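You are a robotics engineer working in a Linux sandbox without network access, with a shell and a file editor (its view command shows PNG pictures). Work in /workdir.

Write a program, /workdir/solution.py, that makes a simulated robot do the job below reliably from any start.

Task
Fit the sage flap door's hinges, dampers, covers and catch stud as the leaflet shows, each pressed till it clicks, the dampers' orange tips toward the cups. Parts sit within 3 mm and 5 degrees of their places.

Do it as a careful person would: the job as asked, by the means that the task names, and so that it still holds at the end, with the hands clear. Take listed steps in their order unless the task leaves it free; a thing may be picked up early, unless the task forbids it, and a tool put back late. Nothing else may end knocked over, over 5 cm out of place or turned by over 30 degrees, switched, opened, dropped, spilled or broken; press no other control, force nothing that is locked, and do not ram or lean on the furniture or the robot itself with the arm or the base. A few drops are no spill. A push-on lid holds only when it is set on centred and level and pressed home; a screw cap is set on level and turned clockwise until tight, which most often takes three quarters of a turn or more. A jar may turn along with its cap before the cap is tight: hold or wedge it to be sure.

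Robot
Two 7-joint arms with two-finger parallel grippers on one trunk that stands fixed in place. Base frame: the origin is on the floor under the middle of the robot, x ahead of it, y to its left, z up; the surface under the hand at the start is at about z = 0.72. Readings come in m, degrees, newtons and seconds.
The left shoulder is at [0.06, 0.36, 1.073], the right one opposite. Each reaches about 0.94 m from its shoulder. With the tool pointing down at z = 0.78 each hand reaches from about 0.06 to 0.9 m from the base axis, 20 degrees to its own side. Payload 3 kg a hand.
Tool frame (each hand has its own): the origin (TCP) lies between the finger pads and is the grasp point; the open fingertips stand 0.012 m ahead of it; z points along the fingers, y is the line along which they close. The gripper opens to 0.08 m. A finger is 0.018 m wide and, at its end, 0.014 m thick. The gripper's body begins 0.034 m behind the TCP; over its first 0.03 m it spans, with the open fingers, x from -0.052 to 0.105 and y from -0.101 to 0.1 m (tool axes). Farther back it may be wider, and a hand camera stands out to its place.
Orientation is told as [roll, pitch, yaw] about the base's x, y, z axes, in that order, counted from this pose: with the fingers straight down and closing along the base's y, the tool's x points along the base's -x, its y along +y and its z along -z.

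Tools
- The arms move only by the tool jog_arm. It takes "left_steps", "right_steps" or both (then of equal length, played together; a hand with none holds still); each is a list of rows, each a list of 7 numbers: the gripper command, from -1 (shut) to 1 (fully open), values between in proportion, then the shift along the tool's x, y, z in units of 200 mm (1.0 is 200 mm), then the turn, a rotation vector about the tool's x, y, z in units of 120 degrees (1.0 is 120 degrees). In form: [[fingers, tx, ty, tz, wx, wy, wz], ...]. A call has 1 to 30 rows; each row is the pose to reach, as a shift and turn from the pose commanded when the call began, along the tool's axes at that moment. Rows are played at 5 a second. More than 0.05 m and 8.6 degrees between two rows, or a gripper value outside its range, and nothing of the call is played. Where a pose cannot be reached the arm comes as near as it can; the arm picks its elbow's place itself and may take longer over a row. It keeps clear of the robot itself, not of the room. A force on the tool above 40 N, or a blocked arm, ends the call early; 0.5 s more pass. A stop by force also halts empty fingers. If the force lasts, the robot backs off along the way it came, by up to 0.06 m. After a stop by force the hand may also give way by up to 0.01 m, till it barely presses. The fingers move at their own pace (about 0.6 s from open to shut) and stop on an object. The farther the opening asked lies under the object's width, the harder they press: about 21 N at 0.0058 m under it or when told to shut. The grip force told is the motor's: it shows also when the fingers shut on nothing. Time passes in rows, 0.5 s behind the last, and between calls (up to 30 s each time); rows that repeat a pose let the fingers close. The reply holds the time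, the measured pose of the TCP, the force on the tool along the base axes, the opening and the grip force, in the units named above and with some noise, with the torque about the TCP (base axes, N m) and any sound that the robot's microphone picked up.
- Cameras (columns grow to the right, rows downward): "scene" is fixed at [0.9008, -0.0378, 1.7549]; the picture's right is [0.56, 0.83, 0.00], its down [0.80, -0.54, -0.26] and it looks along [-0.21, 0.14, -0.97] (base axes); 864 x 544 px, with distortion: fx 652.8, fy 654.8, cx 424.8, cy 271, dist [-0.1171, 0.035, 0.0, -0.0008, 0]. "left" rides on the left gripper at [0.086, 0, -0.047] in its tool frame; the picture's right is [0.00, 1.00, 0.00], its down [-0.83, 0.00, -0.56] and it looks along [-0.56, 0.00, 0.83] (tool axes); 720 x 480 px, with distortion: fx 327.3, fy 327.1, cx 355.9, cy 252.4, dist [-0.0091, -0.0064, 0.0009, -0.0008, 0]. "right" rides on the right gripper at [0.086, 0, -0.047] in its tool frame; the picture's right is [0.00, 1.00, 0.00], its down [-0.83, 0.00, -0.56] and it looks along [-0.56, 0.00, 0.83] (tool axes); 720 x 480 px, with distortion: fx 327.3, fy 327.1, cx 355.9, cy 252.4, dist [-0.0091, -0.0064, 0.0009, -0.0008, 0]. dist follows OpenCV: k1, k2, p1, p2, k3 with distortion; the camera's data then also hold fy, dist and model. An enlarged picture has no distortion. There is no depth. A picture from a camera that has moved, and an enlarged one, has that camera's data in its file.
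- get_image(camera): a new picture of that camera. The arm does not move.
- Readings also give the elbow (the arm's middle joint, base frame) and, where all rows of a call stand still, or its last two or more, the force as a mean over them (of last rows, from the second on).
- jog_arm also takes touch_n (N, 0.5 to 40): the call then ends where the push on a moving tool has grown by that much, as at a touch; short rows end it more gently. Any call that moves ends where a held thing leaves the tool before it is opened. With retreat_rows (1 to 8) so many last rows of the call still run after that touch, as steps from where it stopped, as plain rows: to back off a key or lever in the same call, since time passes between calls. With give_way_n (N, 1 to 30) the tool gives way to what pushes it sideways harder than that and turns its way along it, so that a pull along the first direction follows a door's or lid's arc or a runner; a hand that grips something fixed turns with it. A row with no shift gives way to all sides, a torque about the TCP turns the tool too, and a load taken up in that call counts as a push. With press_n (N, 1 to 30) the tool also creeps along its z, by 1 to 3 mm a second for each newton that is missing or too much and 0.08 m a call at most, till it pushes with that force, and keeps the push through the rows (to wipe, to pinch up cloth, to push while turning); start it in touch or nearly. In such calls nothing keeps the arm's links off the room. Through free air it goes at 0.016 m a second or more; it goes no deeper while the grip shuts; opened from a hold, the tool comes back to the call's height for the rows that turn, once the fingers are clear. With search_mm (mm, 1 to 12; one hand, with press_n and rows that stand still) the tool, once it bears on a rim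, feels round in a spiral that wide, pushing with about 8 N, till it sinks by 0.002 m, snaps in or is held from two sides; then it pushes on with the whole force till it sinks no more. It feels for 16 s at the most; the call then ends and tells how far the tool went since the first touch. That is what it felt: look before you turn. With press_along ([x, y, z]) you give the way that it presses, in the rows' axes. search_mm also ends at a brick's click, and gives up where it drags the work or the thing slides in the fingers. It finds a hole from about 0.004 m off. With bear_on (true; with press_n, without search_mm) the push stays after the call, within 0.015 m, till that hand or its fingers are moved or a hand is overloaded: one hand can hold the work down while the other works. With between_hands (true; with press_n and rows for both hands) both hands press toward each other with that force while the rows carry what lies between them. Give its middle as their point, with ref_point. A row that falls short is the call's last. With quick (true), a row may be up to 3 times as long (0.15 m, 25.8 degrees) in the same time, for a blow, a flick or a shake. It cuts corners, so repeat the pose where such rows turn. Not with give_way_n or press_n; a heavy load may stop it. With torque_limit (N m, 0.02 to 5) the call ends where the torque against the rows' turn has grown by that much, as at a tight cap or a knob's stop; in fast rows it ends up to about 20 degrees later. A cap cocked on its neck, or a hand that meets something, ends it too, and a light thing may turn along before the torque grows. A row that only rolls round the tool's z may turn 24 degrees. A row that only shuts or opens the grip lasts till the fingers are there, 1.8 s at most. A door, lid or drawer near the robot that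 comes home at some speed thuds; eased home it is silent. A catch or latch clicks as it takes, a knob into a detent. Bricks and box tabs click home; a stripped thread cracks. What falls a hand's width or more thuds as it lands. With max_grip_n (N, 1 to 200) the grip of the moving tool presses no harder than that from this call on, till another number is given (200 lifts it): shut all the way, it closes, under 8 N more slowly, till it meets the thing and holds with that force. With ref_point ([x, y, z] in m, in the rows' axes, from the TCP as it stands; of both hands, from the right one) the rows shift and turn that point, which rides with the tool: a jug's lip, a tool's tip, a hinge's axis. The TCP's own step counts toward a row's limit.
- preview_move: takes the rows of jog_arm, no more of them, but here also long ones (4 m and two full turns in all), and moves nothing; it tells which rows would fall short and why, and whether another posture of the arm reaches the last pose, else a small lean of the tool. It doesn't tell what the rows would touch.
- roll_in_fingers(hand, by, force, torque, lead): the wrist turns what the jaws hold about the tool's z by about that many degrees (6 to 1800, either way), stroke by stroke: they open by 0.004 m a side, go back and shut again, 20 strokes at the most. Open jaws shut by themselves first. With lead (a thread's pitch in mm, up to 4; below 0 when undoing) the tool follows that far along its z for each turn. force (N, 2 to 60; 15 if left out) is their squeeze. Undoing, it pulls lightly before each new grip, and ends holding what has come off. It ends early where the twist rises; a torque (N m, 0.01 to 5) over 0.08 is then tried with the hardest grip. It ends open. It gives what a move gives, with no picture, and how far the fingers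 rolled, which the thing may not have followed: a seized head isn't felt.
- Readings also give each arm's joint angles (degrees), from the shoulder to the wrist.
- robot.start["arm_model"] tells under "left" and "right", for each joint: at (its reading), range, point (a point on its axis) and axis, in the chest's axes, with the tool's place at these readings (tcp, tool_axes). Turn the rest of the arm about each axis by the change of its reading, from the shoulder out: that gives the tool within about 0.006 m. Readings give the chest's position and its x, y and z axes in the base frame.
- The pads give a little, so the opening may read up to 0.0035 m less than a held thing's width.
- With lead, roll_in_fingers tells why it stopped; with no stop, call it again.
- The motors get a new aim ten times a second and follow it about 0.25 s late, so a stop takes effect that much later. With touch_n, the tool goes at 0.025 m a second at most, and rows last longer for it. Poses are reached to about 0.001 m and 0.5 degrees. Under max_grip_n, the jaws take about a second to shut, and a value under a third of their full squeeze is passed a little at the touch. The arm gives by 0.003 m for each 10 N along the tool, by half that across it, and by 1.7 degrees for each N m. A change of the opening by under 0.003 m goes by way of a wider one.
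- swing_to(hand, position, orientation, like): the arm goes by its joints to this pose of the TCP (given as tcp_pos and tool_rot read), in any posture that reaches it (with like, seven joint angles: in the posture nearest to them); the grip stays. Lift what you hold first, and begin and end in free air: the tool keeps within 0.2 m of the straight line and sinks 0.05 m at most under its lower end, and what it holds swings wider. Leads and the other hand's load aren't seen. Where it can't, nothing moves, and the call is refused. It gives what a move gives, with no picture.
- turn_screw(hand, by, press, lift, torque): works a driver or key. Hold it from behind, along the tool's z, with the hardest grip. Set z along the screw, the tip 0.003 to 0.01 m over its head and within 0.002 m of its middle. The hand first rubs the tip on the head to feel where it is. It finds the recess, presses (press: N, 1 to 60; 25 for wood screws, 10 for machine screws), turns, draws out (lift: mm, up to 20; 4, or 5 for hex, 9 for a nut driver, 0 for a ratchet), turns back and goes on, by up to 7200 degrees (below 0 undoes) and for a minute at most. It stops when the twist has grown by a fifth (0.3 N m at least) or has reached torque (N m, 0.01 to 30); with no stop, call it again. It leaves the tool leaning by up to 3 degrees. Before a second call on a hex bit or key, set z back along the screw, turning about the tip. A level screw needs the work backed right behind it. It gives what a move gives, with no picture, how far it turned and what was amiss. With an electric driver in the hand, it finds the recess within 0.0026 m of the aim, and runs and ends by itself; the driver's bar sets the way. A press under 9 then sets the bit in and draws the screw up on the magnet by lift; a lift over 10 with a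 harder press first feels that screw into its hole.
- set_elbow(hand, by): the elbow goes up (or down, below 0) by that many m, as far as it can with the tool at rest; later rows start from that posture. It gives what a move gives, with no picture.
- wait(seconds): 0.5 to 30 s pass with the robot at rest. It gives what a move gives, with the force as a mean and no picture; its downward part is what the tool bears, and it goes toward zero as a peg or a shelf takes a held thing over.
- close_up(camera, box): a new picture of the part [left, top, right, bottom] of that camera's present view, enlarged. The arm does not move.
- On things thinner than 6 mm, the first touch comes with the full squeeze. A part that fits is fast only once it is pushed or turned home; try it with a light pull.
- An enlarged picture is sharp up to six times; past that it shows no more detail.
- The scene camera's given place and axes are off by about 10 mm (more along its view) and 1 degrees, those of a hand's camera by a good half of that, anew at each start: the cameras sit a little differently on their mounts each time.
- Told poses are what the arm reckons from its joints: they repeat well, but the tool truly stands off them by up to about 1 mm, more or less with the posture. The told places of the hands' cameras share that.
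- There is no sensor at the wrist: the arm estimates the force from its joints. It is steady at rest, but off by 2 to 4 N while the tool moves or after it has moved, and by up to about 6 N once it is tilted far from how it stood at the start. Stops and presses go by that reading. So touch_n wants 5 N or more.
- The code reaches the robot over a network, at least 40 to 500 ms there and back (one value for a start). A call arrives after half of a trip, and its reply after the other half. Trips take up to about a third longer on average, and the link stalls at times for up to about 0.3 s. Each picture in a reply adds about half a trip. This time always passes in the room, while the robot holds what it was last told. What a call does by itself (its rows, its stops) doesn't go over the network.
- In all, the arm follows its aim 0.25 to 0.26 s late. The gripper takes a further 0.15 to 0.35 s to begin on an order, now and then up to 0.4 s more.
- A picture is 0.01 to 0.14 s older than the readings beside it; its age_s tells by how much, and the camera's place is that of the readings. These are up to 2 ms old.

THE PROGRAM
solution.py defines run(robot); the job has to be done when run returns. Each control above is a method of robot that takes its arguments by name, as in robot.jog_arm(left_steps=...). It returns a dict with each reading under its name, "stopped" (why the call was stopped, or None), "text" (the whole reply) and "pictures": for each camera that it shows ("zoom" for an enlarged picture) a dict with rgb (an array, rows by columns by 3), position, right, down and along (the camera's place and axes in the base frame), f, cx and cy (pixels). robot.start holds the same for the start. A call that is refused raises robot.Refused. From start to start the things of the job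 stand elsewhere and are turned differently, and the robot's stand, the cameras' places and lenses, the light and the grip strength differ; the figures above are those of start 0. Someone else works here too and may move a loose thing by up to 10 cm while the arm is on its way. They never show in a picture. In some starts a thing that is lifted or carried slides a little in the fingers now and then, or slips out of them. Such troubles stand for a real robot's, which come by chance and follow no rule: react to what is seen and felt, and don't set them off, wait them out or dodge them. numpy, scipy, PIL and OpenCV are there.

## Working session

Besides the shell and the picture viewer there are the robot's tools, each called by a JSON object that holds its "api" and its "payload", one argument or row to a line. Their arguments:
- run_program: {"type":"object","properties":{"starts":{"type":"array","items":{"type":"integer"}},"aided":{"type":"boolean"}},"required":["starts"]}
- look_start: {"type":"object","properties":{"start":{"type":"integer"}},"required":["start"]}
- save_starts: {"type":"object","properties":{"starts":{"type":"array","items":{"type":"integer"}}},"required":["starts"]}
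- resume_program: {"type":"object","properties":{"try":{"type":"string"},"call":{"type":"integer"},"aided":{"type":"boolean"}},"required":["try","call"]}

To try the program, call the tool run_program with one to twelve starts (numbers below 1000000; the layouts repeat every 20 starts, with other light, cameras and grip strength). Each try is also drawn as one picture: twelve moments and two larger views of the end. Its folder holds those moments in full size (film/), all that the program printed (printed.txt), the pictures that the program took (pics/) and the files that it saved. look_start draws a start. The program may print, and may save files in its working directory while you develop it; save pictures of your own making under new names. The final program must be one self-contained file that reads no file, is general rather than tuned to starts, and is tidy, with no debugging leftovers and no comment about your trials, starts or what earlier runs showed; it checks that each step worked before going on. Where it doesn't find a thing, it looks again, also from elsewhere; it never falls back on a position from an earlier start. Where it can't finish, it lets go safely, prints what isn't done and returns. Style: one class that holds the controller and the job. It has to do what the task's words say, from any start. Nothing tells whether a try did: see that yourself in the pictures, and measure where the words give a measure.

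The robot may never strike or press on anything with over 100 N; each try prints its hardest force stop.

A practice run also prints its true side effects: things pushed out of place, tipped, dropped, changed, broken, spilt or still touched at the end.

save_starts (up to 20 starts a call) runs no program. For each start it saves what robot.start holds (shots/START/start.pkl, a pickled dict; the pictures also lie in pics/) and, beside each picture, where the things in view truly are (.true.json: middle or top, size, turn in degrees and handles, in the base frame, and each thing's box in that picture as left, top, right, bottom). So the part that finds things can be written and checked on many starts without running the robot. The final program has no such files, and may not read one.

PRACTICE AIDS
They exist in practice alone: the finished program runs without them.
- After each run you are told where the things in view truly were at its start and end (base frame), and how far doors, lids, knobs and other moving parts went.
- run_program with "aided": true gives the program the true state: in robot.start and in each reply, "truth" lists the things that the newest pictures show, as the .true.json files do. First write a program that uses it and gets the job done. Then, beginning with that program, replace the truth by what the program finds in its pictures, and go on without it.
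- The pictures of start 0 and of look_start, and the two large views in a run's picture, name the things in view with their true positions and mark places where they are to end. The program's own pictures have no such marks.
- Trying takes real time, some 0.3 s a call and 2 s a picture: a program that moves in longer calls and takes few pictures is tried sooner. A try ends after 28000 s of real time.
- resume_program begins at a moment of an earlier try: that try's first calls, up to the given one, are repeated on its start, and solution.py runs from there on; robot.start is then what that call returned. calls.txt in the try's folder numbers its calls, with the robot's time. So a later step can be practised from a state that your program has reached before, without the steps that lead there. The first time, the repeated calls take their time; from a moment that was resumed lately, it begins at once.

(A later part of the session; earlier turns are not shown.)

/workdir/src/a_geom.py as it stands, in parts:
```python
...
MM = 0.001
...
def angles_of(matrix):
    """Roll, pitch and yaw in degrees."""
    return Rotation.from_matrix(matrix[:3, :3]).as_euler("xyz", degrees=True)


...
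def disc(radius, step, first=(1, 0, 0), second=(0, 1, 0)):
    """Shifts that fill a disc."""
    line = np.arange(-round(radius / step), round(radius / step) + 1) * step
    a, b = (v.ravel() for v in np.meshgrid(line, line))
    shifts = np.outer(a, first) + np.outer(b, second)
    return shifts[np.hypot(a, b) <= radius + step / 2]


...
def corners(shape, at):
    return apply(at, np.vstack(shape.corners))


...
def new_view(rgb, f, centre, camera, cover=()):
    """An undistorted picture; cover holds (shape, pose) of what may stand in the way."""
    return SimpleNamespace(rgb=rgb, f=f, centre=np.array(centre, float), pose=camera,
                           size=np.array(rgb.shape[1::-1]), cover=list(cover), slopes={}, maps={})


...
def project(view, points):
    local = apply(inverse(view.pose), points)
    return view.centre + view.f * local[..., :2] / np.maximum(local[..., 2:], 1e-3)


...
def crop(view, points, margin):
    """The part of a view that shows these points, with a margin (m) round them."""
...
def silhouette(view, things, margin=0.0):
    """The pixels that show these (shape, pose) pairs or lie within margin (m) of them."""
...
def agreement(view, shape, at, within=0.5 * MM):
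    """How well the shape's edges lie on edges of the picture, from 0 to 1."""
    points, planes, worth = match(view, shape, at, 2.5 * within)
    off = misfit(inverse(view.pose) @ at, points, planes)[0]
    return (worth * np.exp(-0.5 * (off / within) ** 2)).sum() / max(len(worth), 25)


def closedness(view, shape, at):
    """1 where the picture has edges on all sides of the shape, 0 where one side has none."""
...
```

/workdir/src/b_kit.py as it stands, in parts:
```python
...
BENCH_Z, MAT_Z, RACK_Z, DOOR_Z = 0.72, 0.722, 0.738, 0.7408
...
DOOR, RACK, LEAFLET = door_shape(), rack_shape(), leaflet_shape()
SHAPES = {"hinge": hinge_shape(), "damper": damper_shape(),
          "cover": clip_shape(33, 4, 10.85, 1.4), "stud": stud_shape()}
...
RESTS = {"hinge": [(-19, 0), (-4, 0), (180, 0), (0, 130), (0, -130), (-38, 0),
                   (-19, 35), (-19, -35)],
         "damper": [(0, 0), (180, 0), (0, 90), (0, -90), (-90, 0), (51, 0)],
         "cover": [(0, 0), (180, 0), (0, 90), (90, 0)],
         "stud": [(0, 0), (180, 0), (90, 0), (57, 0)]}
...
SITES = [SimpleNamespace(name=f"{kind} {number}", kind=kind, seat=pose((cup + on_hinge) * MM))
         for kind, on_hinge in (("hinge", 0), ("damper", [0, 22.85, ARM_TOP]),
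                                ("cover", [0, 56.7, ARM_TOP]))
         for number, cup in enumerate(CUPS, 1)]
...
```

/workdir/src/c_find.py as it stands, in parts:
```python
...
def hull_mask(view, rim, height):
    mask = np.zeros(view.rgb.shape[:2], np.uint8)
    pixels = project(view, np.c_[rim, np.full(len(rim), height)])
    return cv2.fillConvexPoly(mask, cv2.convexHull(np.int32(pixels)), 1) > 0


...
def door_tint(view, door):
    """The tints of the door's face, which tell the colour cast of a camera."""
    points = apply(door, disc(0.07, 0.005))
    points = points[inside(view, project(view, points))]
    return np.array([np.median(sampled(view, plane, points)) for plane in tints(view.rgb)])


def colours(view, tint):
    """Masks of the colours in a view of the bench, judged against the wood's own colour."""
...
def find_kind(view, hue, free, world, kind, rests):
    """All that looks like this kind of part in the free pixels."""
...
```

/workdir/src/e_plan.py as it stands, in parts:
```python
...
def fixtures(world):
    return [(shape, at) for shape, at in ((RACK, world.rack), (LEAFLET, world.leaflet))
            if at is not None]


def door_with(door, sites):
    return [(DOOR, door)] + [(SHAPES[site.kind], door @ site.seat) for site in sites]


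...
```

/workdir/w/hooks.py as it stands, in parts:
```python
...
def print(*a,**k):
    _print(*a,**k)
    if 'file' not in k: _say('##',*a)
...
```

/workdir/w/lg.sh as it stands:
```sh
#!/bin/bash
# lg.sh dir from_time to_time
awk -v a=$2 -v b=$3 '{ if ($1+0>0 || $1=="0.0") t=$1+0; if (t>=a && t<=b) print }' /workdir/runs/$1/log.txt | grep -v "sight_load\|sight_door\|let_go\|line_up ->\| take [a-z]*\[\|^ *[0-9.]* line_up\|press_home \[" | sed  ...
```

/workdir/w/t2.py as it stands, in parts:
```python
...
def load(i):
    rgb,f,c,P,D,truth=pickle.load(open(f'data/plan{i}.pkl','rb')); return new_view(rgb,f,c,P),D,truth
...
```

{"api": "run_program", "payload": {
  "starts": [261,263,266,268,270,272,274,277]
}}

```text
start 261: the program ran to its end; ended at 1321 s after 629 calls; force stops 0; side effects: none; picture: runs/046_start261/film.png
truly, at the start (base frame, m): sage flap door middle [0.51, -0.116, 0.731], turned -91.0 degrees; press-in hinge middle [0.411, 0.155, 0.746], turned -90.0 degrees; soft-close damper middle [0.293, -0.156, 0.731], turned -7.0 degrees; arm cover middle [0.331, -0.318, 0.727], turned -61.0 degrees; press-in hinge middle [0.541, 0.155, 0.746], turned -90.0 degrees; soft-close damper middle [0.306, 0.033, 0.731], turned 85.0 degrees; arm cover middle [0.373, 0.07, 0.729], turned 32.0 degrees; catch stud middle [0.25, 0.064, 0.73], turned 59.0 degrees; surge cartridge middle [0.535, -0.495, 0.732], turned -90.0 degrees; yellow socket breaker middle [0.664, -0.505, 0.761], turned -90.0 degrees; green earth bar middle [0.523, -0.58, 0.731], turned -90.0 degrees; flap door leaflet middle [0.785, -0.034, 0.794], turned -88.0 degrees; green light breaker middle [0.664, -0.555, 0.761], turned -90.0 degrees; black leakage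 switch middle [0.775, -0.44, 0.761], turned -90.0 degrees; busbar comb middle [0.578, -0.615, 0.735], turned -90.0 degrees
truly, at the end (base frame, m): sage flap door middle [0.482, -0.137, 0.731], turned -88.0 degrees; press-in hinge middle [0.577, -0.018, 0.749], turned -88.0 degrees; soft-close damper middle [0.572, -0.249, 0.768], turned -88.0 degrees; arm cover middle [0.612, -0.247, 0.762], turned -88.0 degrees; press-in hinge middle [0.585, -0.248, 0.749], turned -88.0 degrees; soft-close damper middle [0.564, -0.019, 0.768], turned -88.0 degrees; arm cover middle [0.603, -0.017, 0.762], turned -88.0 degrees; catch stud middle [0.42, -0.139, 0.741], turned -91.0 degrees; blue neutral bar middle [0.523, -0.68, 0.731], turned -90.0 degrees; green earth bar middle [0.523, -0.58, 0.731], turned -90.0 degrees
392 DROP damper Setback: the damper slipped out of the fingers.
544 DROP cover Setback: the cover slipped out of the fingers.
622 DROP cover Setback: the cover slipped out of the fingers.
1046 DROP stud Setback: the stud slipped out of the fingers.
All parts are fitted.
clicks 7 real 1057s cpu 209s

start 263: the program ran to its end; ended at 1138 s after 584 calls; force stops 0; side effects: none; picture: runs/046_start263/film.png
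truly, at the start (base frame, m): sage flap door middle [0.634, -0.02, 0.731], turned -37.0 degrees; press-in hinge middle [0.393, 0.117, 0.746], turned -45.0 degrees; soft-close damper middle [0.287, 0.048, 0.731], turned -165.0 degrees; arm cover middle [0.484, -0.123, 0.727], turned 47.0 degrees; press-in hinge middle [0.485, 0.209, 0.746], turned -45.0 degrees; soft-close damper middle [0.434, -0.076, 0.731], turned -2.0 degrees; arm cover middle [0.618, -0.243, 0.727], turned 67.0 degrees; catch stud middle [0.522, -0.159, 0.73], turned 15.0 degrees; surge cartridge middle [0.94, -0.255, 0.732], turned -45.0 degrees
truly, at the end (base frame, m): sage flap door middle [0.633, -0.02, 0.731], turned -37.0 degrees; press-in hinge middle [0.601, 0.129, 0.749], turned -37.0 degrees; soft-close damper middle [0.776, -0.021, 0.768], turned -37.0 degrees; arm cover middle [0.617, 0.15, 0.762], turned 143.0 degrees; press-in hinge middle [0.785, -0.01, 0.749], turned -37.0 degrees; soft-close damper middle [0.593, 0.118, 0.768], turned -37.0 degrees; arm cover middle [0.88, -0.041, 0.727], turned 39.0 degrees; catch stud middle [0.522, -0.159, 0.73], turned 15.0 degrees
Setback: the damper slipped out of the fingers.
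442 DROP damper Setback: the damper slipped out of the fingers.
Setback: a move fell short.
844 DROP cover Setback: the cover slipped out of the fingers.
967 DROP cover Setback: the cover slipped out of the fingers.
Setback: the cover can't be taken.
Setback: the cover can't be taken.
Setback: the cover can't be taken.
Setback: the cover can't be taken.
Setback: the cover can't be taken.
Setback: the cover can't be taken.
Setback: the cover can't be taken.
Not done: cover 2, stud.
clicks 5 real 1143s cpu 302s

start 266: the program ran to its end; ended at 990 s after 497 calls; force stops 0; side effects: none; picture: runs/046_start266/film.png
truly, at the start (base frame, m): sage flap door middle [0.667, -0.066, 0.731], turned 146.0 degrees; press-in hinge middle [0.438, 0.2, 0.738], turned -122.0 degrees; soft-close damper middle [0.425, -0.079, 0.731], turned 93.0 degrees; arm cover middle [0.424, 0.02, 0.727], turned 174.0 degrees; press-in hinge middle [0.512, 0.29, 0.733], turned 70.0 degrees; soft-close damper middle [0.52, -0.182, 0.731], turned 25.0 degrees; arm cover middle [0.578, -0.23, 0.727], turned -29.0 degrees; catch stud middle [0.266, 0.037, 0.73], turned -80.0 degrees; flap door leaflet middle [0.877, 0.205, 0.794], turned -35.0 degrees
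truly, at the end (base frame, m): sage flap door middle [0.667, -0.066, 0.731], turned 146.0 degrees; press-in hinge middle [0.516, -0.084, 0.749], turned 146.0 degrees; soft-close damper middle [0.715, -0.201, 0.768], turned 146.0 degrees; arm cover middle [0.502, -0.106, 0.762], turned 146.0 degrees; press-in hinge middle [0.707, -0.213, 0.749], turned 146.0 degrees; soft-close damper middle [0.524, -0.073, 0.768], turned 146.0 degrees; arm cover middle [0.692, -0.235, 0.762], turned 146.0 degrees; catch stud middle [0.702, -0.015, 0.741], turned -141.0 degrees
390 DROP damper Setback: the damper slipped out of the fingers.
553 DROP cover Setback: the cover slipped out of the fingers.
630 DROP cover Setback: the cover slipped out of the fingers.
902 DROP stud Setback: the stud slipped out of the fingers.
All parts are fitted.
clicks 7 real 893s cpu 161s

start 268: the program ran to its end; ended at 1014 s after 567 calls; force stops 0; side effects: none; picture: runs/046_start268/film.png
truly, at the start (base frame, m): sage flap door middle [0.646, 0.141, 0.731], turned -48.0 degrees; press-in hinge middle [0.393, 0.259, 0.746], turned -45.0 degrees; soft-close damper middle [0.455, 0.131, 0.731], turned 109.0 degrees; arm cover middle [0.391, 0.119, 0.727], turned -128.0 degrees; press-in hinge middle [0.485, 0.351, 0.746], turned -45.0 degrees; soft-close damper middle [0.29, 0.181, 0.731], turned -171.0 degrees; arm cover middle [0.497, 0.072, 0.727], turned -6.0 degrees; catch stud middle [0.576, 0.424, 0.73], turned -126.0 degrees; flap door leaflet middle [0.841, 0.34, 0.794], turned -47.0 degrees
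truly, at the end (base frame, m): sage flap door middle [0.646, 0.141, 0.731], turned -48.0 degrees; press-in hinge middle [0.643, 0.292, 0.749], turned -48.0 degrees; soft-close damper middle [0.638, 0.313, 0.739], turned 45.0 degrees; arm cover middle [0.391, 0.119, 0.727], turned -128.0 degrees; press-in hinge middle [0.797, 0.122, 0.749], turned -48.0 degrees; soft-close damper middle [0.633, 0.283, 0.768], turned -48.0 degrees; arm cover middle [0.497, 0.072, 0.727], turned -6.0 degrees; catch stud middle [0.576, 0.424, 0.73], turned -126.0 degrees
290 DROP damper Setback: the damper slipped out of the fingers.
Setback: no damper is found.
Setback: no damper is found.
Setback: no damper is found.
Setback: no damper is found.
Setback: no damper is found.
Setback: no damper is found.
Setback: no damper is found.
Not done: damper 2, cover 1, cover 2, stud.
clicks 3 real 1238s cpu 430s

start 270: the program ran to its end; ended at 761 s after 443 calls; force stops 0; side effects: none; picture: runs/046_start270/film.png
truly, at the start (base frame, m): sage flap door middle [0.755, -0.095, 0.731], turned 134.0 degrees; press-in hinge middle [0.464, 0.046, 0.746], turned -45.0 degrees; soft-close damper middle [0.487, -0.04, 0.731], turned 107.0 degrees; arm cover middle [0.365, -0.041, 0.727], turned -38.0 degrees; press-in hinge middle [0.605, 0.115, 0.744], turned 5.0 degrees; soft-close damper middle [0.688, -0.24, 0.731], turned 114.0 degrees; arm cover middle [0.547, -0.157, 0.727], turned -108.0 degrees; catch stud middle [0.457, -0.13, 0.73], turned -160.0 degrees; flap door leaflet middle [0.922, 0.19, 0.794], turned -41.0 degrees
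truly, at the end (base frame, m): sage flap door middle [0.755, -0.095, 0.731], turned 134.0 degrees; press-in hinge middle [0.763, -0.246, 0.749], turned 134.0 degrees; soft-close damper middle [0.773, -0.237, 0.768], turned 134.0 degrees; arm cover middle [0.585, -0.098, 0.762], turned -47.0 degrees; press-in hinge middle [0.604, -0.08, 0.749], turned 134.0 degrees; soft-close damper middle [0.614, -0.07, 0.768], turned 134.0 degrees; arm cover middle [0.744, -0.265, 0.762], turned -46.0 degrees; catch stud middle [0.8, -0.052, 0.741], turned -89.0 degrees
419 DROP cover Setback: the cover slipped out of the fingers.
472 DROP cover Setback: the cover slipped out of the fingers.
554 DROP stud Setback: the stud slipped out of the fingers.
All parts are fitted.
clicks 7 real 696s cpu 116s

start 272: the program ran to its end; ended at 830 s after 430 calls; force stops 0; side effects: none; picture: runs/046_start272/film.png
truly, at the start (base frame, m): sage flap door middle [0.636, 0.069, 0.731], turned 135.0 degrees; press-in hinge middle [0.358, 0.223, 0.746], turned -45.0 degrees; soft-close damper middle [0.339, 0.104, 0.731], turned 127.0 degrees; arm cover middle [0.538, -0.022, 0.727], turned -28.0 degrees; press-in hinge middle [0.45, 0.315, 0.746], turned -45.0 degrees; soft-close damper middle [0.407, 0.088, 0.731], turned -1.0 degrees; arm cover middle [0.448, 0.036, 0.727], turned 29.0 degrees; catch stud middle [0.45, 0.207, 0.732], turned -157.0 degrees; flap door leaflet middle [0.853, 0.275, 0.794], turned -53.0 degrees
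truly, at the end (base frame, m): sage flap door middle [0.636, 0.069, 0.731], turned 135.0 degrees; press-in hinge middle [0.484, 0.08, 0.749], turned 135.0 degrees; soft-close damper middle [0.658, -0.072, 0.768], turned 136.0 degrees; arm cover middle [0.63, -0.101, 0.762], turned -45.0 degrees; press-in hinge middle [0.648, -0.082, 0.749], turned 136.0 degrees; soft-close damper middle [0.494, 0.089, 0.768], turned 136.0 degrees; arm cover middle [0.466, 0.061, 0.762], turned -45.0 degrees; catch stud middle [0.679, 0.114, 0.741], turned 179.0 degrees
278 DROP cover Setback: the cover slipped out of the fingers.
431 DROP damper Setback: the damper slipped out of the fingers.
590 DROP cover Setback: the cover slipped out of the fingers.
749 DROP stud Setback: the stud slipped out of the fingers.
All parts are fitted.
clicks 7 real 758s cpu 155s

start 274: the program ran to its end; ended at 3050 s after 1298 calls; force stops 0; side effects: none; picture: runs/046_start274/film.png
truly, at the start (base frame, m): sage flap door middle [0.616, 0.04, 0.731], turned -44.0 degrees; press-in hinge middle [0.358, 0.153, 0.746], turned -45.0 degrees; soft-close damper middle [0.367, 0.251, 0.731], turned 136.0 degrees; arm cover middle [0.56, -0.17, 0.727], turned -162.0 degrees; press-in hinge middle [0.45, 0.244, 0.746], turned -45.0 degrees; soft-close damper middle [0.616, -0.202, 0.731], turned 89.0 degrees; arm cover middle [0.496, -0.036, 0.729], turned -37.0 degrees; catch stud middle [0.534, -0.112, 0.73], turned 131.0 degrees
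truly, at the end (base frame, m): sage flap door middle [0.616, 0.039, 0.731], turned -44.0 degrees; press-in hinge middle [0.602, 0.191, 0.749], turned -44.0 degrees; soft-close damper middle [0.593, 0.181, 0.768], turned -44.0 degrees; arm cover middle [0.786, 0.05, 0.762], turned 136.0 degrees; press-in hinge middle [0.768, 0.031, 0.749], turned -44.0 degrees; soft-close damper middle [0.758, 0.021, 0.768], turned -44.0 degrees; arm cover middle [0.621, 0.209, 0.762], turned -44.0 degrees; catch stud middle [0.573, -0.005, 0.741], turned 61.0 degrees
Setback: the hinge slipped out of the fingers.
Setback: the hinge slipped out of the fingers.
499 DROP damper Setback: the damper slipped out of the fingers.
668 DROP cover Setback: the cover slipped out of the fingers.
Setback: the cover isn't where it was seen.
Setback: the fingers met something at the damper.
Setback: the fingers met something at the damper.
2264 DROP cover Setback: the cover slipped out of the fingers.
2906 DROP stud Setback: the stud slipped out of the fingers.
All parts are fitted.
clicks 7 real 2733s cpu 1007s

start 277: the program ran to its end; ended at 972 s after 531 calls; force stops 0; side effects: none; picture: runs/046_start277/film.png
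truly, at the start (base frame, m): sage flap door middle [0.498, -0.154, 0.731], turned 90.0 degrees; press-in hinge middle [0.411, 0.155, 0.746], turned -90.0 degrees; soft-close damper middle [0.299, 0.032, 0.731], turned -98.0 degrees; arm cover middle [0.362, 0.076, 0.727], turned 172.0 degrees; press-in hinge middle [0.268, 0.12, 0.733], turned 170.0 degrees; soft-close damper middle [0.358, -0.079, 0.731], turned 3.0 degrees; arm cover middle [0.274, -0.11, 0.727], turned 14.0 degrees; catch stud middle [0.313, 0.21, 0.73], turned 140.0 degrees; surge cartridge middle [0.535, -0.495, 0.732], turned -90.0 degrees; yellow socket breaker middle [0.664, -0.505, 0.761], turned -90.0 degrees; black leakage switch middle [0.775, -0.44, 0.761], turned -90.0 degrees; green light breaker middle [0.664, -0.555, 0.761], turned -90.0 degrees; flap door leaflet middle [0.831, -0.17, 0.794], turned -92.0 degrees; green earth bar middle [0.523, -0.58, 0.731], turned -90.0 degrees; surge protector base middle [0.775, -0.5, 0.749], turned -90.0 degrees; busbar comb middle [0.578, -0.615, 0.735], turned -90.0 degrees
truly, at the end (base frame, m): sage flap door middle [0.498, -0.154, 0.731], turned 90.0 degrees; press-in hinge middle [0.398, -0.269, 0.749], turned 90.0 degrees; soft-close damper middle [0.412, -0.039, 0.768], turned 90.0 degrees; arm cover middle [0.372, -0.039, 0.762], turned 90.0 degrees; press-in hinge middle [0.398, -0.039, 0.749], turned 90.0 degrees; soft-close damper middle [0.412, -0.269, 0.768], turned 90.0 degrees; arm cover middle [0.372, -0.268, 0.762], turned 89.0 degrees; catch stud middle [0.56, -0.154, 0.741], turned -125.0 degrees; blue neutral bar middle [0.523, -0.68, 0.731], turned -90.0 degrees; green earth bar middle [0.523, -0.58, 0.731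], turned -90.0 degrees
370 DROP damper Setback: the damper slipped out of the fingers.
596 DROP cover Setback: the cover slipped out of the fingers.
761 DROP stud Setback: the stud slipped out of the fingers.
All parts are fitted.
clicks 7 real 847s cpu 142s
```

```bash
cd /workdir; w/lg.sh 046_start268 270 560 170 | grep -v "parked\|unwind\|^ \[\|admit" | head -70; ls runs/046_start268 | grep survey | head
```

```text
 272.8 sight_part left damper[449.0 129.7 729.1 | 0.4 -0.4 109.1]
 272.8 fit o051_damper 0.73 [449.1 129.5 728.9 | -0.1 -0.0 108.9]
 272.8 fit o052_damper 0.73 [448.9 129.5 728.7 | 0.0 -0.0 108.9]
 272.8 approach -> left cost 0.2 grasp [0.0 0.0 10.0 | 0.0 0.0 90.0] open 36
 276.9 play left 9 {'touch_n': 8} left [ 0.2 -0.5 -0.3] 0.4deg z 738.6 F [1.6, 0.5, -1.5] w 0.0368
 278.5 play left 3 {} left [-0.1 -0.1 0. ] 0.0deg z 738.6 F [1.53, 0.42, -1.61] w 0.0241
 290.0 ## 290 DROP damper
 291.6 play left 3 {} left [0. 0. 0.] 0.0deg z 839.1 F [0.3, 1.87, -1.84] w 0.0
 291.6 ## Setback: the damper slipped out of the fingers.
 291.6 recover
 291.6 back_off left
 295.1 survey
 302.3 fit o053_site 0.63 [645.6 141.2 741.4 | 0.1 0.3 -48.2]
 302.3 seen stud[576.6 425.3 730.0 | -0.6 -0.2 0.0] 0.67
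 302.3 seen cover[390.5 120.0 730.7 | -1.0 1.9 -128.2] 0.65
 302.3 seen cover[496.8 73.0 731.5 | 1.2 -0.3 -6.2] 0.64
 302.3 seen damper[290.2 175.9 728.8 | 1.6 0.2 -170.5] 0.58
 302.3 parts o054_survey 6s door [645.6 141.1 740.8 | 0.0 0.0 -48.2] clutter 6 loose 4
 302.3 parts o055_survey 15s door [645.6 141.1 740.8 | 0.0 0.0 -48.2] clutter 6 loose 4
 336.4 seen damper[679.9 -50.3 736.8 | 50.5 2.4 40.1] 0.12
 336.4 study damper[679.9 -50.3 736.8 | 50.5 2.4 40.1]
 374.8 fit o057_damper 0.36 [688.7 -54.7 722.8 | 52.5 -1.5 46.3]
 374.8 fit o059_damper 0.36 [688.7 -54.8 723.0 | 52.8 -1.1 46.2]
 374.8 study -> damper[688.7 -54.8 723.0 | 52.8 -1.1 46.2]
 374.8 parts o060_survey 39s door [645.6 141.1 740.8 | 0.0 0.0 -48.2] clutter 6 loose 4
 412.1 parts o061_survey 12s door [645.6 141.1 740.8 | 0.0 0.0 -48.2] clutter 6 loose 4
 412.1 fit_part damper[290.6 176.0 728.9 | -0.0 -0.3 -171.7] damper 1
 412.1 approach damper[290.6 176.0 728.9 | -0.0 -0.3 -171.7] 
 445.1 sight_part left damper[290.6 176.0 728.9 | -0.0 -0.3 -171.7]
 445.1 fit o062_damper 0.72 [290.2 175.6 728.9 | -0.0 -0.1 -171.5]
 445.1 fit o063_damper 0.72 [290.2 175.3 728.6 | 0.3 -0.1 -171.6]
 445.1 approach -> left cost 2.5 grasp [0.0 0.0 15.0 | 0.0 0.0 90.0] open 30
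 449.2 play left 9 {'touch_n': 8} left [0.2 0.1 0.3] 0.1deg z 744.2 F [-0.2, 1.6, -0.5] w 0.0302
 450.7 play left 3 {} left [ 0.5 -0.3 -0.1] 0.4deg z 744.1 F [-0.18, 0.56, -1.56] w 0.0238
 458.6 fit o064_damper 0.75 [635.6 288.8 798.8 | -0.7 -0.1 -48.4]
 458.6 fit o065_damper 0.75 [635.6 288.8 798.8 | -0.8 -0.1 -48.3]
 458.6 held [0.3 0.1 14.7 | 179.7 0.0 -89.7]
 458.6 fit o066_site 0.62 [636.2 287.9 764.5 | -0.1 -0.1 -48.4]
 458.6 fit o067_site 0.62 [636.2 287.9 764.5 | -0.1 -0.1 -48.4]
 461.8 fit o068_damper 0.73 [636.2 287.8 786.5 | -0.3 -0.3 -48.4]
 461.8 fit o069_damper 0.73 [636.2 287.8 786.5 | -0.3 -0.3 -48.4]
 461.8 held [0.4 0.1 14.7 | 179.7 -0.0 -89.7]
 461.8 fit o070_site 0.65 [636.2 288.0 764.6 | 0.0 -0.2 -48.4]
 461.8 fit o071_site 0.65 [636.2 288.0 764.6 | 0.0 -0.2 -48.4]
 464.0 press_home left [636.5 288.2 779.3 | -179.8 0.3 -138.1]
 465.5 play left 5 {'touch_n': 7} left [-0.2 -0.3 2.4] 0.2deg z 779.7 F [-4.3, 1.2, 5.0] w 0.0238 heard: snap
 466.3 press_home -> True
 469.4 confirm left damper 1
 469.4 fit o072_damper 0.72 [636.5 287.9 764.8 | -0.4 -0.3 -48.2]
 469.4 confirm -> True
 469.4 ## Setback: no damper is found.
 469.4 recover
 469.4 back_off left
 473.6 survey
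 481.4 fit o073_site 0.64 [645.6 141.2 741.5 | 0.0 0.3 -48.2]
 481.4 seen stud[576.6 425.3 730.0 | -0.5 -0.2 0.1] 0.66
 481.4 seen cover[390.5 120.0 730.7 | -1.2 1.9 -128.1] 0.65
 481.4 seen cover[496.8 73.0 731.5 | -0.9 0.7 173.8] 0.63
 481.4 parts o074_survey 6s door [645.6 141.1 740.8 | 0.0 0.0 -48.2] clutter 6 loose 3
 481.4 parts o075_survey 15s door [645.6 141.1 740.8 | 0.0 0.0 -48.2] clutter 6 loose 3
 515.5 parts o076_survey 15s door [645.6 141.1 740.8 | 0.0 0.0 -48.2] clutter 6 loose 3
 550.7 parts o077_survey 11s door [645.6 141.1 740.8 | 0.0 0.0 -48.2] clutter 6 loose 3
 550.7 ## Setback: no damper is found.
 550.7 recover
 550.7 survey
o028_survey.jpg
o028_survey.pkl
o054_survey.jpg
o054_survey.pkl
o055_survey.jpg
o055_survey.pkl
o060_survey.jpg
o060_survey.pkl
o061_survey.jpg
o061_survey.pkl
```

```bash
cd /workdir && w/lg.sh 046_start263 940 1060 170 | grep -v "parked\|unwind\|^ \[\|admit" | head -40; grep -B8 -A3 "fell short" runs/046_start263/log.txt | cut -c1-260; ls runs/046_start263 | grep survey.jpg | tail -3
```

```text
 952.9 sight_part right cover[617.5 -243.4 730.8 | 3.8 -1.0 67.3]
 952.9 fit o129_cover 0.71 [618.8 -243.1 730.3 | 3.9 -0.8 67.3]
 952.9 fit o130_cover 0.76 [616.9 -242.4 731.0 | 1.5 -0.3 66.6]
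 952.9 approach -> right cost 1.5 grasp [0.0 0.0 7.9 | 0.0 -20.0 -90.0] open 36
 957.4 play right 9 {'touch_n': 8} left [-0.4 -0.3 -0.3] 0.4deg z 738.5 F [-1.3, -0.6, 2.1] w 0.0367
 959.0 play right 3 {} left [0. 0.3 0.1] 0.0deg z 738.6 F [-1.08, -0.98, 1.95] w 0.0238
 966.9 ## 967 DROP cover
 968.5 play right 3 {} left [0. 0. 0.1] 0.0deg z 836.5 F [-2.55, -1.13, -1.23] w 0.0
 968.5 ## Setback: the cover slipped out of the fingers.
 968.5 recover
 968.5 back_off right
 972.3 survey
 985.5 fit o131_site 0.62 [633.1 -19.4 741.5 | 0.3 -0.1 -37.2]
 985.5 seen cover[879.2 -41.8 731.6 | 0.0 0.1 39.0] 0.72
 985.5 study cover[879.2 -41.8 731.6 | 0.0 0.1 39.0]
1008.6 fit o133_cover 0.68 [879.8 -40.9 722.9 | 179.4 -3.1 39.0]
1008.6 study -> cover[879.8 -40.9 722.9 | 179.4 -3.1 39.0]
1008.6 seen stud[516.1 -159.1 728.1 | 56.7 0.2 96.9] 0.58
1008.6 parts o134_survey 6s door [632.9 -19.4 740.8 | 0.0 0.0 -37.2] clutter 1 loose 2
1008.6 ## Setback: the cover can't be taken.
1008.6 recover
1008.6 back_off right
1028.2 survey
1040.3 fit o135_site 0.62 [633.1 -19.4 741.5 | 0.3 -0.1 -37.2]
1040.3 seen cover[879.3 -41.8 731.6 | 0.0 -0.0 38.9] 0.72
1040.3 seen stud[516.0 -159.0 728.0 | 56.8 0.1 96.2] 0.57
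1040.3 parts o136_survey 3s door [632.9 -19.4 740.8 | 0.0 0.0 -37.2] clutter 1 loose 2
1040.3 ## Setback: the cover can't be taken.
1040.3 recover
1040.3 survey
1040.3 fit o137_site 0.62 [633.1 -19.4 741.5 | 0.3 -0.1 -37.2]
1040.3 seen cover[879.3 -41.8 731.6 | 0.1 -0.0 38.9] 0.72
1040.3 seen stud[516.0 -158.9 728.0 | 56.8 0.1 96.2] 0.56
1040.3 parts o138_survey 3s door [632.9 -19.4 740.8 | 0.0 0.0 -37.2] clutter 1 loose 2
1040.3 ## Setback: the cover can't be taken.
1040.3 recover
1040.3 survey
1040.3 fit o139_site 0.62 [633.1 -19.4 741.6 | 0.3 -0.1 -37.2]
1040.3 seen cover[879.3 -41.8 731.6 | -0.1 0.0 -141.1] 0.72
1040.3 seen stud[516.0 -159.0 728.0 | 56.8 0.1 96.2] 0.57
 620.2    fit o074_damper 0.76 [597.4 123.9 790.1 | 0.6 0.2 -37.4]
 620.2    fit o075_damper 0.76 [597.3 123.8 790.2 | 0.6 0.2 -37.4]
 620.2    held [0.9 0.3 9.0 | 179.7 0.2 -90.0]
 620.2 sight_door . [-115.0 91.3 23.3 | 0.0 0.0 0.0]
 620.2    fit o076_site 0.56 [596.9 122.4 764.1 | 0.1 -0.1 -37.5]
 620.2    fit o077_site 0.56 [596.9 122.4 764.1 | 0.1 -0.1 -37.5]
 622.8      play right 2 {} left [1.3 2.1 9.7] 0.7deg z 798.8 F [-4.5, -1.6, 22.0] w 0.0238 J [31.5, 52.1, 13.3, 81.9, -13.9, 46.7, -3.0]
 623.6      play right 1 {} left [1.3 1.7 8.9] 1.2deg z 798.0 F [-5.7, -0.5, 36.7] w 0.0238 J [31.3, 51.9, 13.3, 82.6, -14.2, 45.6, -3.4]
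 623.6 ## Setback: a move fell short.
 623.6 recover
 623.6 put_down [481.0 28.1 749.1 | -0.1 0.1 -37.8]
 625.3      play right 5 {} left [ -3.3  -4.5 -16.4] 2.5deg z 781.6 F [0.5, 0.5, 0.9] w 0.0238 heard: snap J [28.3, 33.4, 13.5, 119.9, -15.2, 30.9, 1.0]
o142_survey.jpg
o144_survey.jpg
o146_survey.jpg
```

```bash
cd /workdir && python3 - <<'E'
import cv2,numpy as np
ims=[]
import glob
for n in ('o055','o060','o061','o077'):
    im=cv2.imread(f'runs/046_start268/{n}_survey.jpg')
    import pickle,sys
    sys.path.insert(0,'.')
    import solution as S
    v,w=pickle.load(open(f'runs/046_start268/{n}_survey.pkl','rb'))
    view=S.new_view(cv2.imdecode(v['rgb'],1),v['f'],v['centre'],v['pose'])
    p=S.project(view,np.array([0.638,0.313,0.739])).astype(int)
    ims.append(cv2.resize(view.rgb[p[1]-90:p[1]+90,p[0]-90:p[0]+90,::-1],None,fx=2.5,fy=2.5))
cv2.imwrite('w/a.png',np.hstack(ims))
E
w/lg.sh 046_start263 440 720 190 | grep -v "parked\|unwind\|^ \[\|admit" | grep -v "seen cover\|seen stud" | head -70
```

```text
 441.5 ## 442 DROP damper
 443.1 play right 3 {} left [0. 0. 0.] 0.0deg z 839.0 F [-1.61, 0.61, 1.23] w 0.0
 443.1 ## Setback: the damper slipped out of the fingers.
 443.1 recover
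 443.1 back_off right
 446.6 survey
 457.9 fit o059_site 0.61 [633.8 -19.3 741.1 | -0.0 -0.0 -37.4]
 457.9 seen damper[289.3 43.7 728.4 | 0.1 0.6 -165.2] 0.56
 457.9 parts o060_survey 6s door [633.7 -19.3 740.8 | 0.0 0.0 -37.4] clutter 1 loose 4
 457.9 parts o061_survey 8s door [633.7 -19.3 740.8 | 0.0 0.0 -37.4] clutter 1 loose 4
 487.9 parts o062_survey 9s door [633.7 -19.3 740.8 | 0.0 0.0 -37.4] clutter 1 loose 4
 519.4 parts o063_survey 10s door [633.7 -19.3 740.8 | 0.0 0.0 -37.4] clutter 1 loose 4
 519.4 set_aside damper[288.6 42.2 728.6 | -0.1 -0.1 -165.4]
 519.4 approach damper[288.6 42.2 728.6 | -0.1 -0.1 -165.4] 
 558.8 sight_part left damper[288.6 42.2 728.6 | -0.1 -0.1 -165.4]
 558.8 fit o064_damper 0.71 [288.5 42.7 728.8 | -0.2 -0.1 -165.5]
 558.8 fit o065_damper 0.71 [288.5 42.7 728.8 | 0.2 -0.1 -164.9]
 558.8 approach -> left cost 3.3 grasp [0.0 -6.0 14.4 | 0.0 -10.0 0.0] open 51
 567.8 play left 9 {'touch_n': 8} left [ 0.9 -0.2 -0.1] 0.1deg z 743.1 F [-0.9, 0.2, 0.9] w 0.0509
 569.4 play left 3 {} left [ 0. -0.1 0.1] 0.0deg z 743.2 F [-0.84, -0.16, 0.89] w 0.0382
 570.9 put_down [481.8 29.0 749.5 | 0.0 0.0 -37.4]
 572.2 play left 3 {} left [-0.3 0.1 -0.5] 0.0deg z 793.4 F [-1.1, 0.3, 0.3] w 0.0382
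 577.5 fit o066_damper 0.74 [483.0 29.1 779.2 | -0.3 -0.9 -37.3]
 577.5 fit o067_damper 0.74 [482.8 29.3 779.3 | -0.2 -0.6 -37.2]
 577.5 held [2.0 6.0 14.4 | 179.8 -8.9 179.9]
 581.3 play left 5 {'touch_n': 6} left [-0.4 -0. 2.3] 0.4deg z 764.3 F [-0.5, 0.3, 0.3] w 0.0382 TOUCH
 584.6 fit_part damper[481.8 29.0 749.5 | 0.0 0.0 -37.4] damper 1
 584.6 approach damper[481.8 29.0 749.5 | 0.0 0.0 -37.4] 
 606.3 sight_part right damper[481.8 29.0 749.5 | 0.0 0.0 -37.4]
 606.3 fit o068_damper 0.69 [481.0 28.1 749.1 | -0.1 0.1 -37.8]
 606.3 fit o069_damper 0.69 [481.1 28.2 748.9 | 0.0 0.1 -37.8]
 606.3 approach -> right cost -0.0 grasp [0.0 0.0 10.0 | 0.0 0.0 90.0] open 36
 610.7 play right 9 {'touch_n': 8} left [ 0.5 0.2 -0. ] 0.1deg z 759.1 F [-1.4, 0.5, 1.0] w 0.0365
 612.2 play right 3 {} left [-0.2 -0.1 -0.2] 0.0deg z 758.9 F [-1.68, -0.06, 0.79] w 0.0238
 614.9 play right 3 {} left [-0.4 0. -0.4] 0.0deg z 808.5 F [-1.2, 1.0, 0.5] w 0.0238
 616.5 fit o070_damper 0.74 [597.7 122.8 799.8 | -0.5 -0.3 -37.4]
 616.5 fit o071_damper 0.74 [597.6 122.5 799.9 | -0.7 -0.3 -37.4]
 616.5 held [0.9 0.3 9.0 | 179.5 0.2 -90.0]
 616.5 fit o072_site 0.52 [596.8 122.6 764.0 | 0.0 -0.1 -37.5]
 616.5 fit o073_site 0.52 [596.8 122.5 764.1 | 0.0 -0.1 -37.5]
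 620.2 play right 2 {} left [0.7 1.3 4. ] 0.5deg z 799.1 F [-1.8, 0.8, 8.2] w 0.0238 J [31.2, 52.0, 13.6, 82.1, -13.9, 46.8, -3.5]
 620.2 fit o074_damper 0.76 [597.4 123.9 790.1 | 0.6 0.2 -37.4]
 620.2 fit o075_damper 0.76 [597.3 123.8 790.2 | 0.6 0.2 -37.4]
 620.2 held [0.9 0.3 9.0 | 179.7 0.2 -90.0]
 620.2 fit o076_site 0.56 [596.9 122.4 764.1 | 0.1 -0.1 -37.5]
 620.2 fit o077_site 0.56 [596.9 122.4 764.1 | 0.1 -0.1 -37.5]
 622.8 play right 2 {} left [1.3 2.1 9.7] 0.7deg z 798.8 F [-4.5, -1.6, 22.0] w 0.0238 J [31.5, 52.1, 13.3, 81.9, -13.9, 46.7, -3.0]
 623.6 play right 1 {} left [1.3 1.7 8.9] 1.2deg z 798.0 F [-5.7, -0.5, 36.7] w 0.0238 J [31.3, 51.9, 13.3, 82.6, -14.2, 45.6, -3.4]
 623.6 ## Setback: a move fell short.
 623.6 recover
 623.6 put_down [481.0 28.1 749.1 | -0.1 0.1 -37.8]
 625.3 play right 5 {} left [ -3.3 -4.5 -16.4] 2.5deg z 781.6 F [0.5, 0.5, 0.9] w 0.0238 heard: snap J [28.3, 33.4, 13.5, 119.9, -15.2, 30.9, 1.0]
 627.2 fit o078_damper 0.78 [480.9 27.7 779.8 | 1.9 -0.3 -37.9]
 627.2 fit o079_damper 0.78 [480.8 27.6 779.9 | 1.8 -0.3 -37.9]
 627.2 held [0.4 0.3 8.8 | -178.2 0.6 -90.0]
 630.9 play right 5 {'touch_n': 6} left [-0.1 0.7 2.7] 0.2deg z 758.6 F [-2.1, -0.2, 1.9] w 0.0238 TOUCH
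 634.2 survey
 645.6 fit o080_site 0.62 [633.3 -19.3 741.2 | 0.1 -0.1 -37.3]
 645.6 seen damper[597.6 122.5 767.1 | 0.4 -1.1 -37.4] 0.59
 645.6 study damper[597.6 122.5 767.1 | 0.4 -1.1 -37.4]
 669.6 fit o082_damper 0.66 [596.1 123.1 764.7 | -0.4 0.9 -37.6]
 669.6 study -> damper[596.1 123.1 764.7 | -0.4 0.9 -37.6]
 669.6 seen damper[481.5 30.1 749.1 | -0.0 -0.5 -37.8] 0.56
 669.6 study damper[481.5 30.1 749.1 | -0.0 -0.5 -37.8]
 682.5 fit o084_damper 0.69 [481.3 29.8 749.2 | 0.1 0.2 -37.9]
 682.5 study -> damper[481.3 29.8 749.2 | 0.1 0.2 -37.9]
 682.5 parts o085_survey 13s door [633.2 -19.3 740.8 | 0.0 0.0 -37.3] clutter 1 loose 5
 682.5 set_aside damper[596.1 123.1 764.7 | -0.4 0.9 -37.6]
 682.5 approach damper[596.1 123.1 764.7 | -0.4 0.9 -37.6] 
 699.8 sight_part left damper[596.1 123.1 764.7 | -0.4 0.9 -37.6]
```

View /workdir/w/a.png

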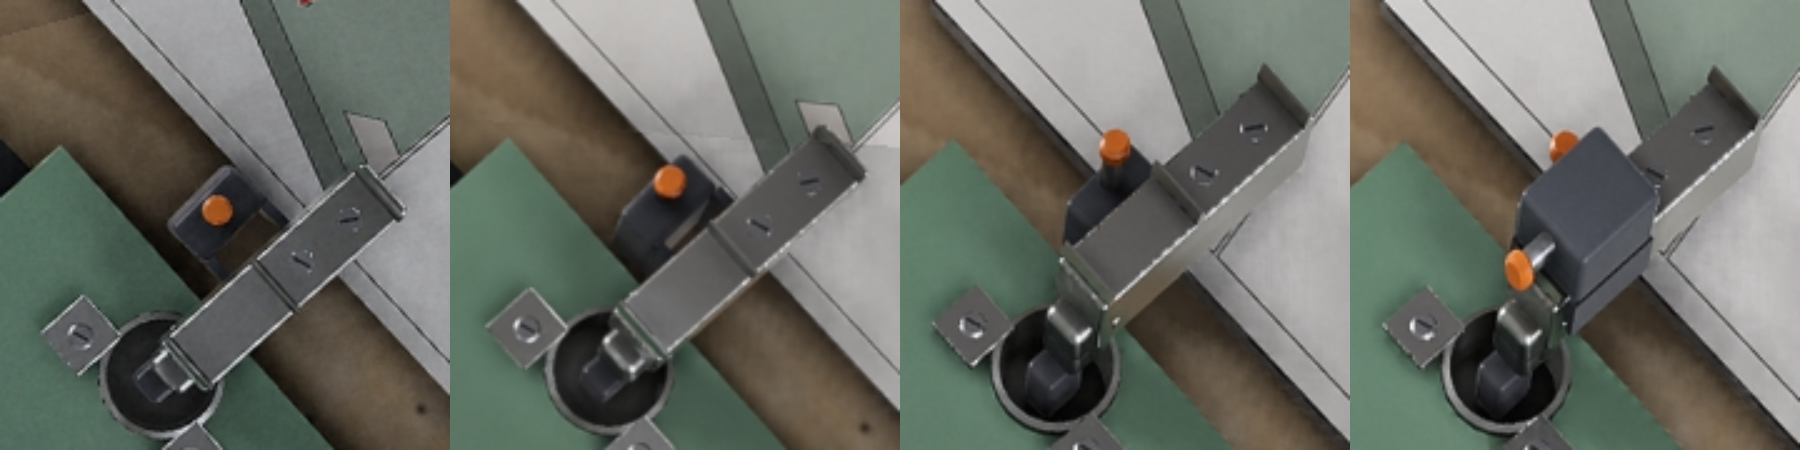

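```bash
cd /workdir && cat w/cases.py | head -60; cat > w/t23.py <<'E'
import cv2,numpy as np,pickle,sys
sys.path.insert(0,'/workdir')
from types import SimpleNamespace
src=''.join(open(f'/workdir/src/{n}').read() for n in ('a_geom.py','b_kit.py','c_find.py','d_arm.py','e_plan.py','f_job.py'))
exec(src)
def fmt(X): return 'None' if X is None else '[%.1f %.1f %.1f | %.1f %.1f %.1f]'%(*X[:3,3]*1e3,*angles_of(X))
def load(run,n):
    v,w=pickle.load(open(f'/workdir/runs/{run}/{n}_survey.pkl','rb'))
    view=new_view(cv2.imdecode(v['rgb'],1),v['f'],v['centre'],v['pose'],v['cover'])
    w=SimpleNamespace(**w); w.done=[s for s in SITES if s.name in w.done]
    return view,w
if __name__=='__main__':
    rows=[]
    for run,ns,P in (('046_start268',('o055','o060','o061'),(0.638,0.313,0.739)),('046_start263',('o061','o062','o063'),(0.597,0.122,0.77))):
        ims=[]
        for n in ns:
            view,w=load(run,n); hue=colours(view,door_tint(view,w.door))
            p=project(view,np.array(P)).astype(int); win=np.s_[p[1]-70:p[1]+70,p[0]-70:p[0]+70]
            known=silhouette(view,[(LEAFLET,w.leaflet)]+door_with(w.door,w.done)[1:],0.003)
            m=np.dstack([hue.slate,known,hue.orange]).astype(np.uint8)*200
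            ims+= [cv2.resize(x,None,fx=2,fy=2) for x in (view.rgb[win][:,:,::-1],m[win])]
        rows.append(np.hstack(ims))
    cv2.imwrite('/workdir/w/a.png',np.vstack(rows))
E
python3 w/t23.py
```

```text
from dev import *
def P(kind,x,y,z,r,p,yaw): return SimpleNamespace(kind=kind,at=pose(np.array([x,y,z])*MM,r,p,yaw),approached=False,set_aside=False)
def case218():
    v,w=survey_of('/workdir/runs/036_start218/o059_survey.pkl')
    w.loose=[P('hinge',755.4,-78.0,745.3,-24.4,-0.4,-75.3),P('cover',694.7,-210.4,731,0,0,178),P('stud',621.7,262.2,730,0,0,0),P('damper',577.5,62.8,749.5,0,0,-71.7),P('cover',501.7,24.2,731.1,0,0,-133.5),P('damper',416.1,56.2,729.1,0,0,82)]
    return w
def case200():
    v,w=survey_of('/workdir/runs/036_start200/o071_survey.pkl')
    w.loose=[P('hinge',509.9,90.2,749.7,-30,41.8,-56.6),P('cover',450.7,-38.2,731.1,0,0,-18.3),P('stud',346.3,56.6,728,0,0,0),P('damper',559.2,-82,728.8,0,0,-133.9),P('damper',588.5,-152.3,728.9,0,0,-127.6),P('cover',657,-107.8,751.6,0,0,-67)]
    return w
```

View /workdir/w/a.png

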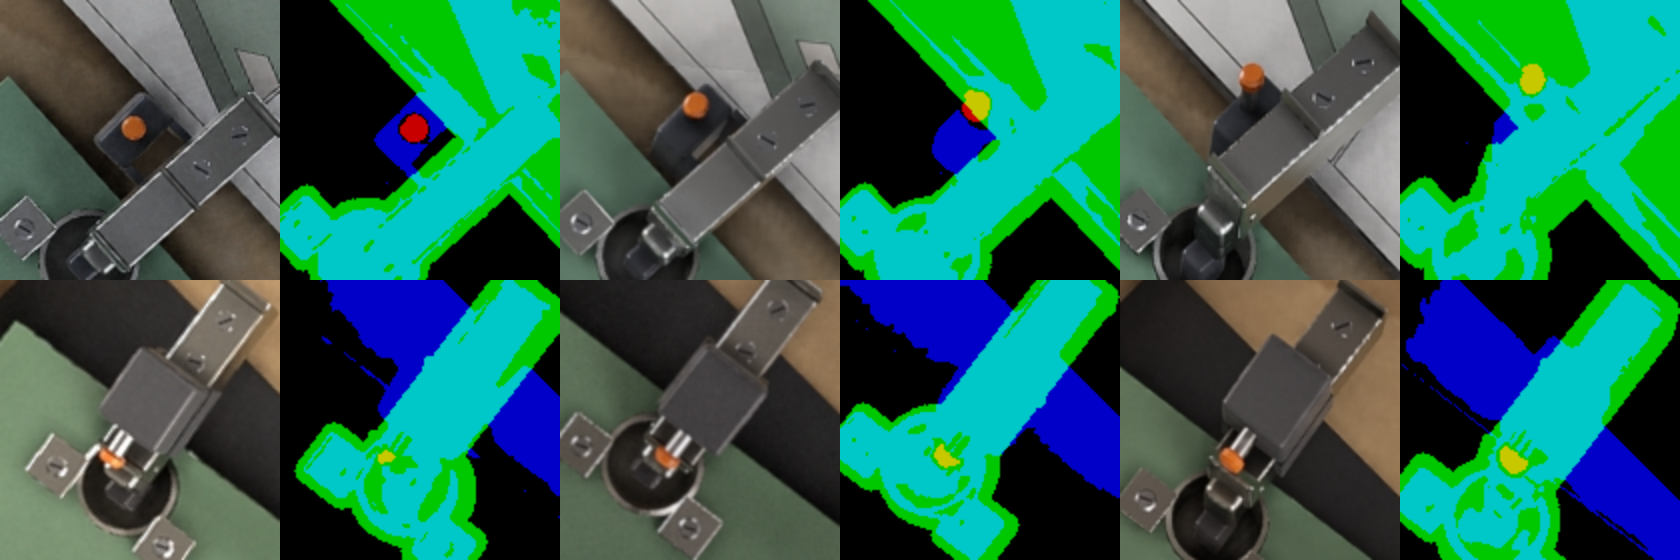

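```bash
cd /workdir && export OMP_NUM_THREADS=1 OPENBLAS_NUM_THREADS=1; cat > w/t24.py <<'E'
from t23 import *
for run,ns,P in (('046_start268',('o055','o060'),(0.638,0.313,0.739)),('046_start263',('o060','o061','o062','o063'),(0.597,0.122,0.77))):
    for n in ns:
        view,w=load(run,n); hue=colours(view,door_tint(view,w.door))
        leaflet = [thing for thing in fixtures(w) if thing[0] is LEAFLET]
        known = silhouette(view, leaflet + door_with(w.door, w.done)[1:], 0.003)
        free = hull_mask(view,np.array(P)[:2]+disc(0.05,0.01)[:,:2],BENCH_Z)&~known
        found=find_kind(view,hue,free,w,'damper',RESTS['damper'])
        print(run,n,[s.name for s in w.done],len(found),len(w.refuted))
        for p in sorted(found,key=lambda p:-p.mark)[:3]+found[:2]:
            part=crop(view,corners(SHAPES['damper'],p.at),0.008)
            print('   ',fmt(p.at),'%.2f'%p.mark,'agree %.2f closed %.2f'%(agreement(part,SHAPES['damper'],p.at,0.7*MM),closedness(part,SHAPES['damper'],p.at)))
E
cd w; python3 t24.py
```

```text
046_start268 o055 ['hinge 1', 'hinge 2'] 63 0
    [290.2 175.9 728.8 | 1.7 0.2 -170.5] 0.57 agree 0.57 closed 1.00
    [639.7 315.4 734.5 | -89.1 3.6 132.9] 0.05 agree 0.43 closed 0.61
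    [634.8 306.3 734.5 | -90.8 -0.6 45.9] 0.03 agree 0.37 closed 0.89
    [639.0 285.5 767.1 | -0.2 -3.4 -48.5] 0.00 agree 0.39 closed 0.65
    [791.2 115.4 767.3 | -0.6 0.8 -47.5] 0.00 agree 0.31 closed 0.71
046_start268 o060 ['hinge 1', 'hinge 2'] 63 1
    [290.1 178.1 728.7 | -0.7 0.6 -172.0] 0.60 agree 0.60 closed 1.00
    [639.6 311.0 734.7 | -93.1 1.7 40.9] 0.29 agree 0.32 closed 0.94
    [640.3 313.9 734.6 | -88.7 1.9 59.3] 0.25 agree 0.31 closed 0.83
    [633.5 289.3 767.0 | -0.1 3.8 -49.0] 0.00 agree 0.40 closed 0.35
    [789.1 115.1 767.1 | -0.0 0.8 -46.9] 0.00 agree 0.25 closed 0.18
046_start263 o060 ['hinge 1', 'hinge 2'] 63 0
    [289.3 43.7 728.4 | 0.1 0.6 -165.2] 0.56 agree 0.56 closed 1.00
    [596.4 122.0 767.1 | 0.1 0.2 -39.5] 0.00 agree 0.28 closed 0.06
    [778.5 -14.9 767.1 | -0.2 3.3 -36.9] 0.00 agree 0.37 closed 0.82
    [596.4 122.0 767.1 | 0.1 0.2 -39.5] 0.00 agree 0.28 closed 0.06
    [778.5 -14.9 767.1 | -0.2 3.3 -36.9] 0.00 agree 0.37 closed 0.82
046_start263 o061 ['hinge 1', 'hinge 2'] 63 0
    [289.3 43.7 728.4 | 0.1 0.4 -165.2] 0.56 agree 0.56 closed 1.00
    [596.4 122.0 767.1 | 0.1 0.1 -39.5] 0.00 agree 0.28 closed 0.06
    [778.5 -14.9 767.1 | -0.1 3.3 -36.9] 0.00 agree 0.36 closed 0.77
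    [596.4 122.0 767.1 | 0.1 0.1 -39.5] 0.00 agree 0.28 closed 0.06
    [778.5 -14.9 767.1 | -0.1 3.3 -36.9] 0.00 agree 0.36 closed 0.77
046_start263 o062 ['hinge 1', 'hinge 2'] 59 0
    [287.4 44.6 728.5 | 0.6 0.7 -164.8] 0.60 agree 0.60 closed 1.00
    [596.9 121.2 767.1 | 0.4 -2.4 -37.1] 0.00 agree 0.31 closed 0.17
    [780.1 -16.6 767.1 | 0.1 -0.0 -38.0] 0.00 agree 0.21 closed 0.53
    [596.9 121.2 767.1 | 0.4 -2.4 -37.1] 0.00 agree 0.31 closed 0.17
    [780.1 -16.6 767.1 | 0.1 -0.0 -38.0] 0.00 agree 0.21 closed 0.53
046_start263 o063 ['hinge 1', 'hinge 2'] 63 0
    [288.7 42.3 728.5 | 0.4 0.7 -165.4] 0.58 agree 0.58 closed 1.00
    [582.1 148.8 729.6 | 0.2 0.5 12.6] 0.03 agree 0.15 closed 0.17
    [581.7 152.1 737.1 | 50.3 2.0 23.8] 0.02 agree 0.20 closed 0.12
    [597.4 121.7 767.0 | 1.1 -1.1 -37.3] 0.01 agree 0.27 closed 0.15
    [782.2 -18.4 767.2 | -0.3 0.5 -37.2] 0.00 agree 0.22 closed 0.52
```

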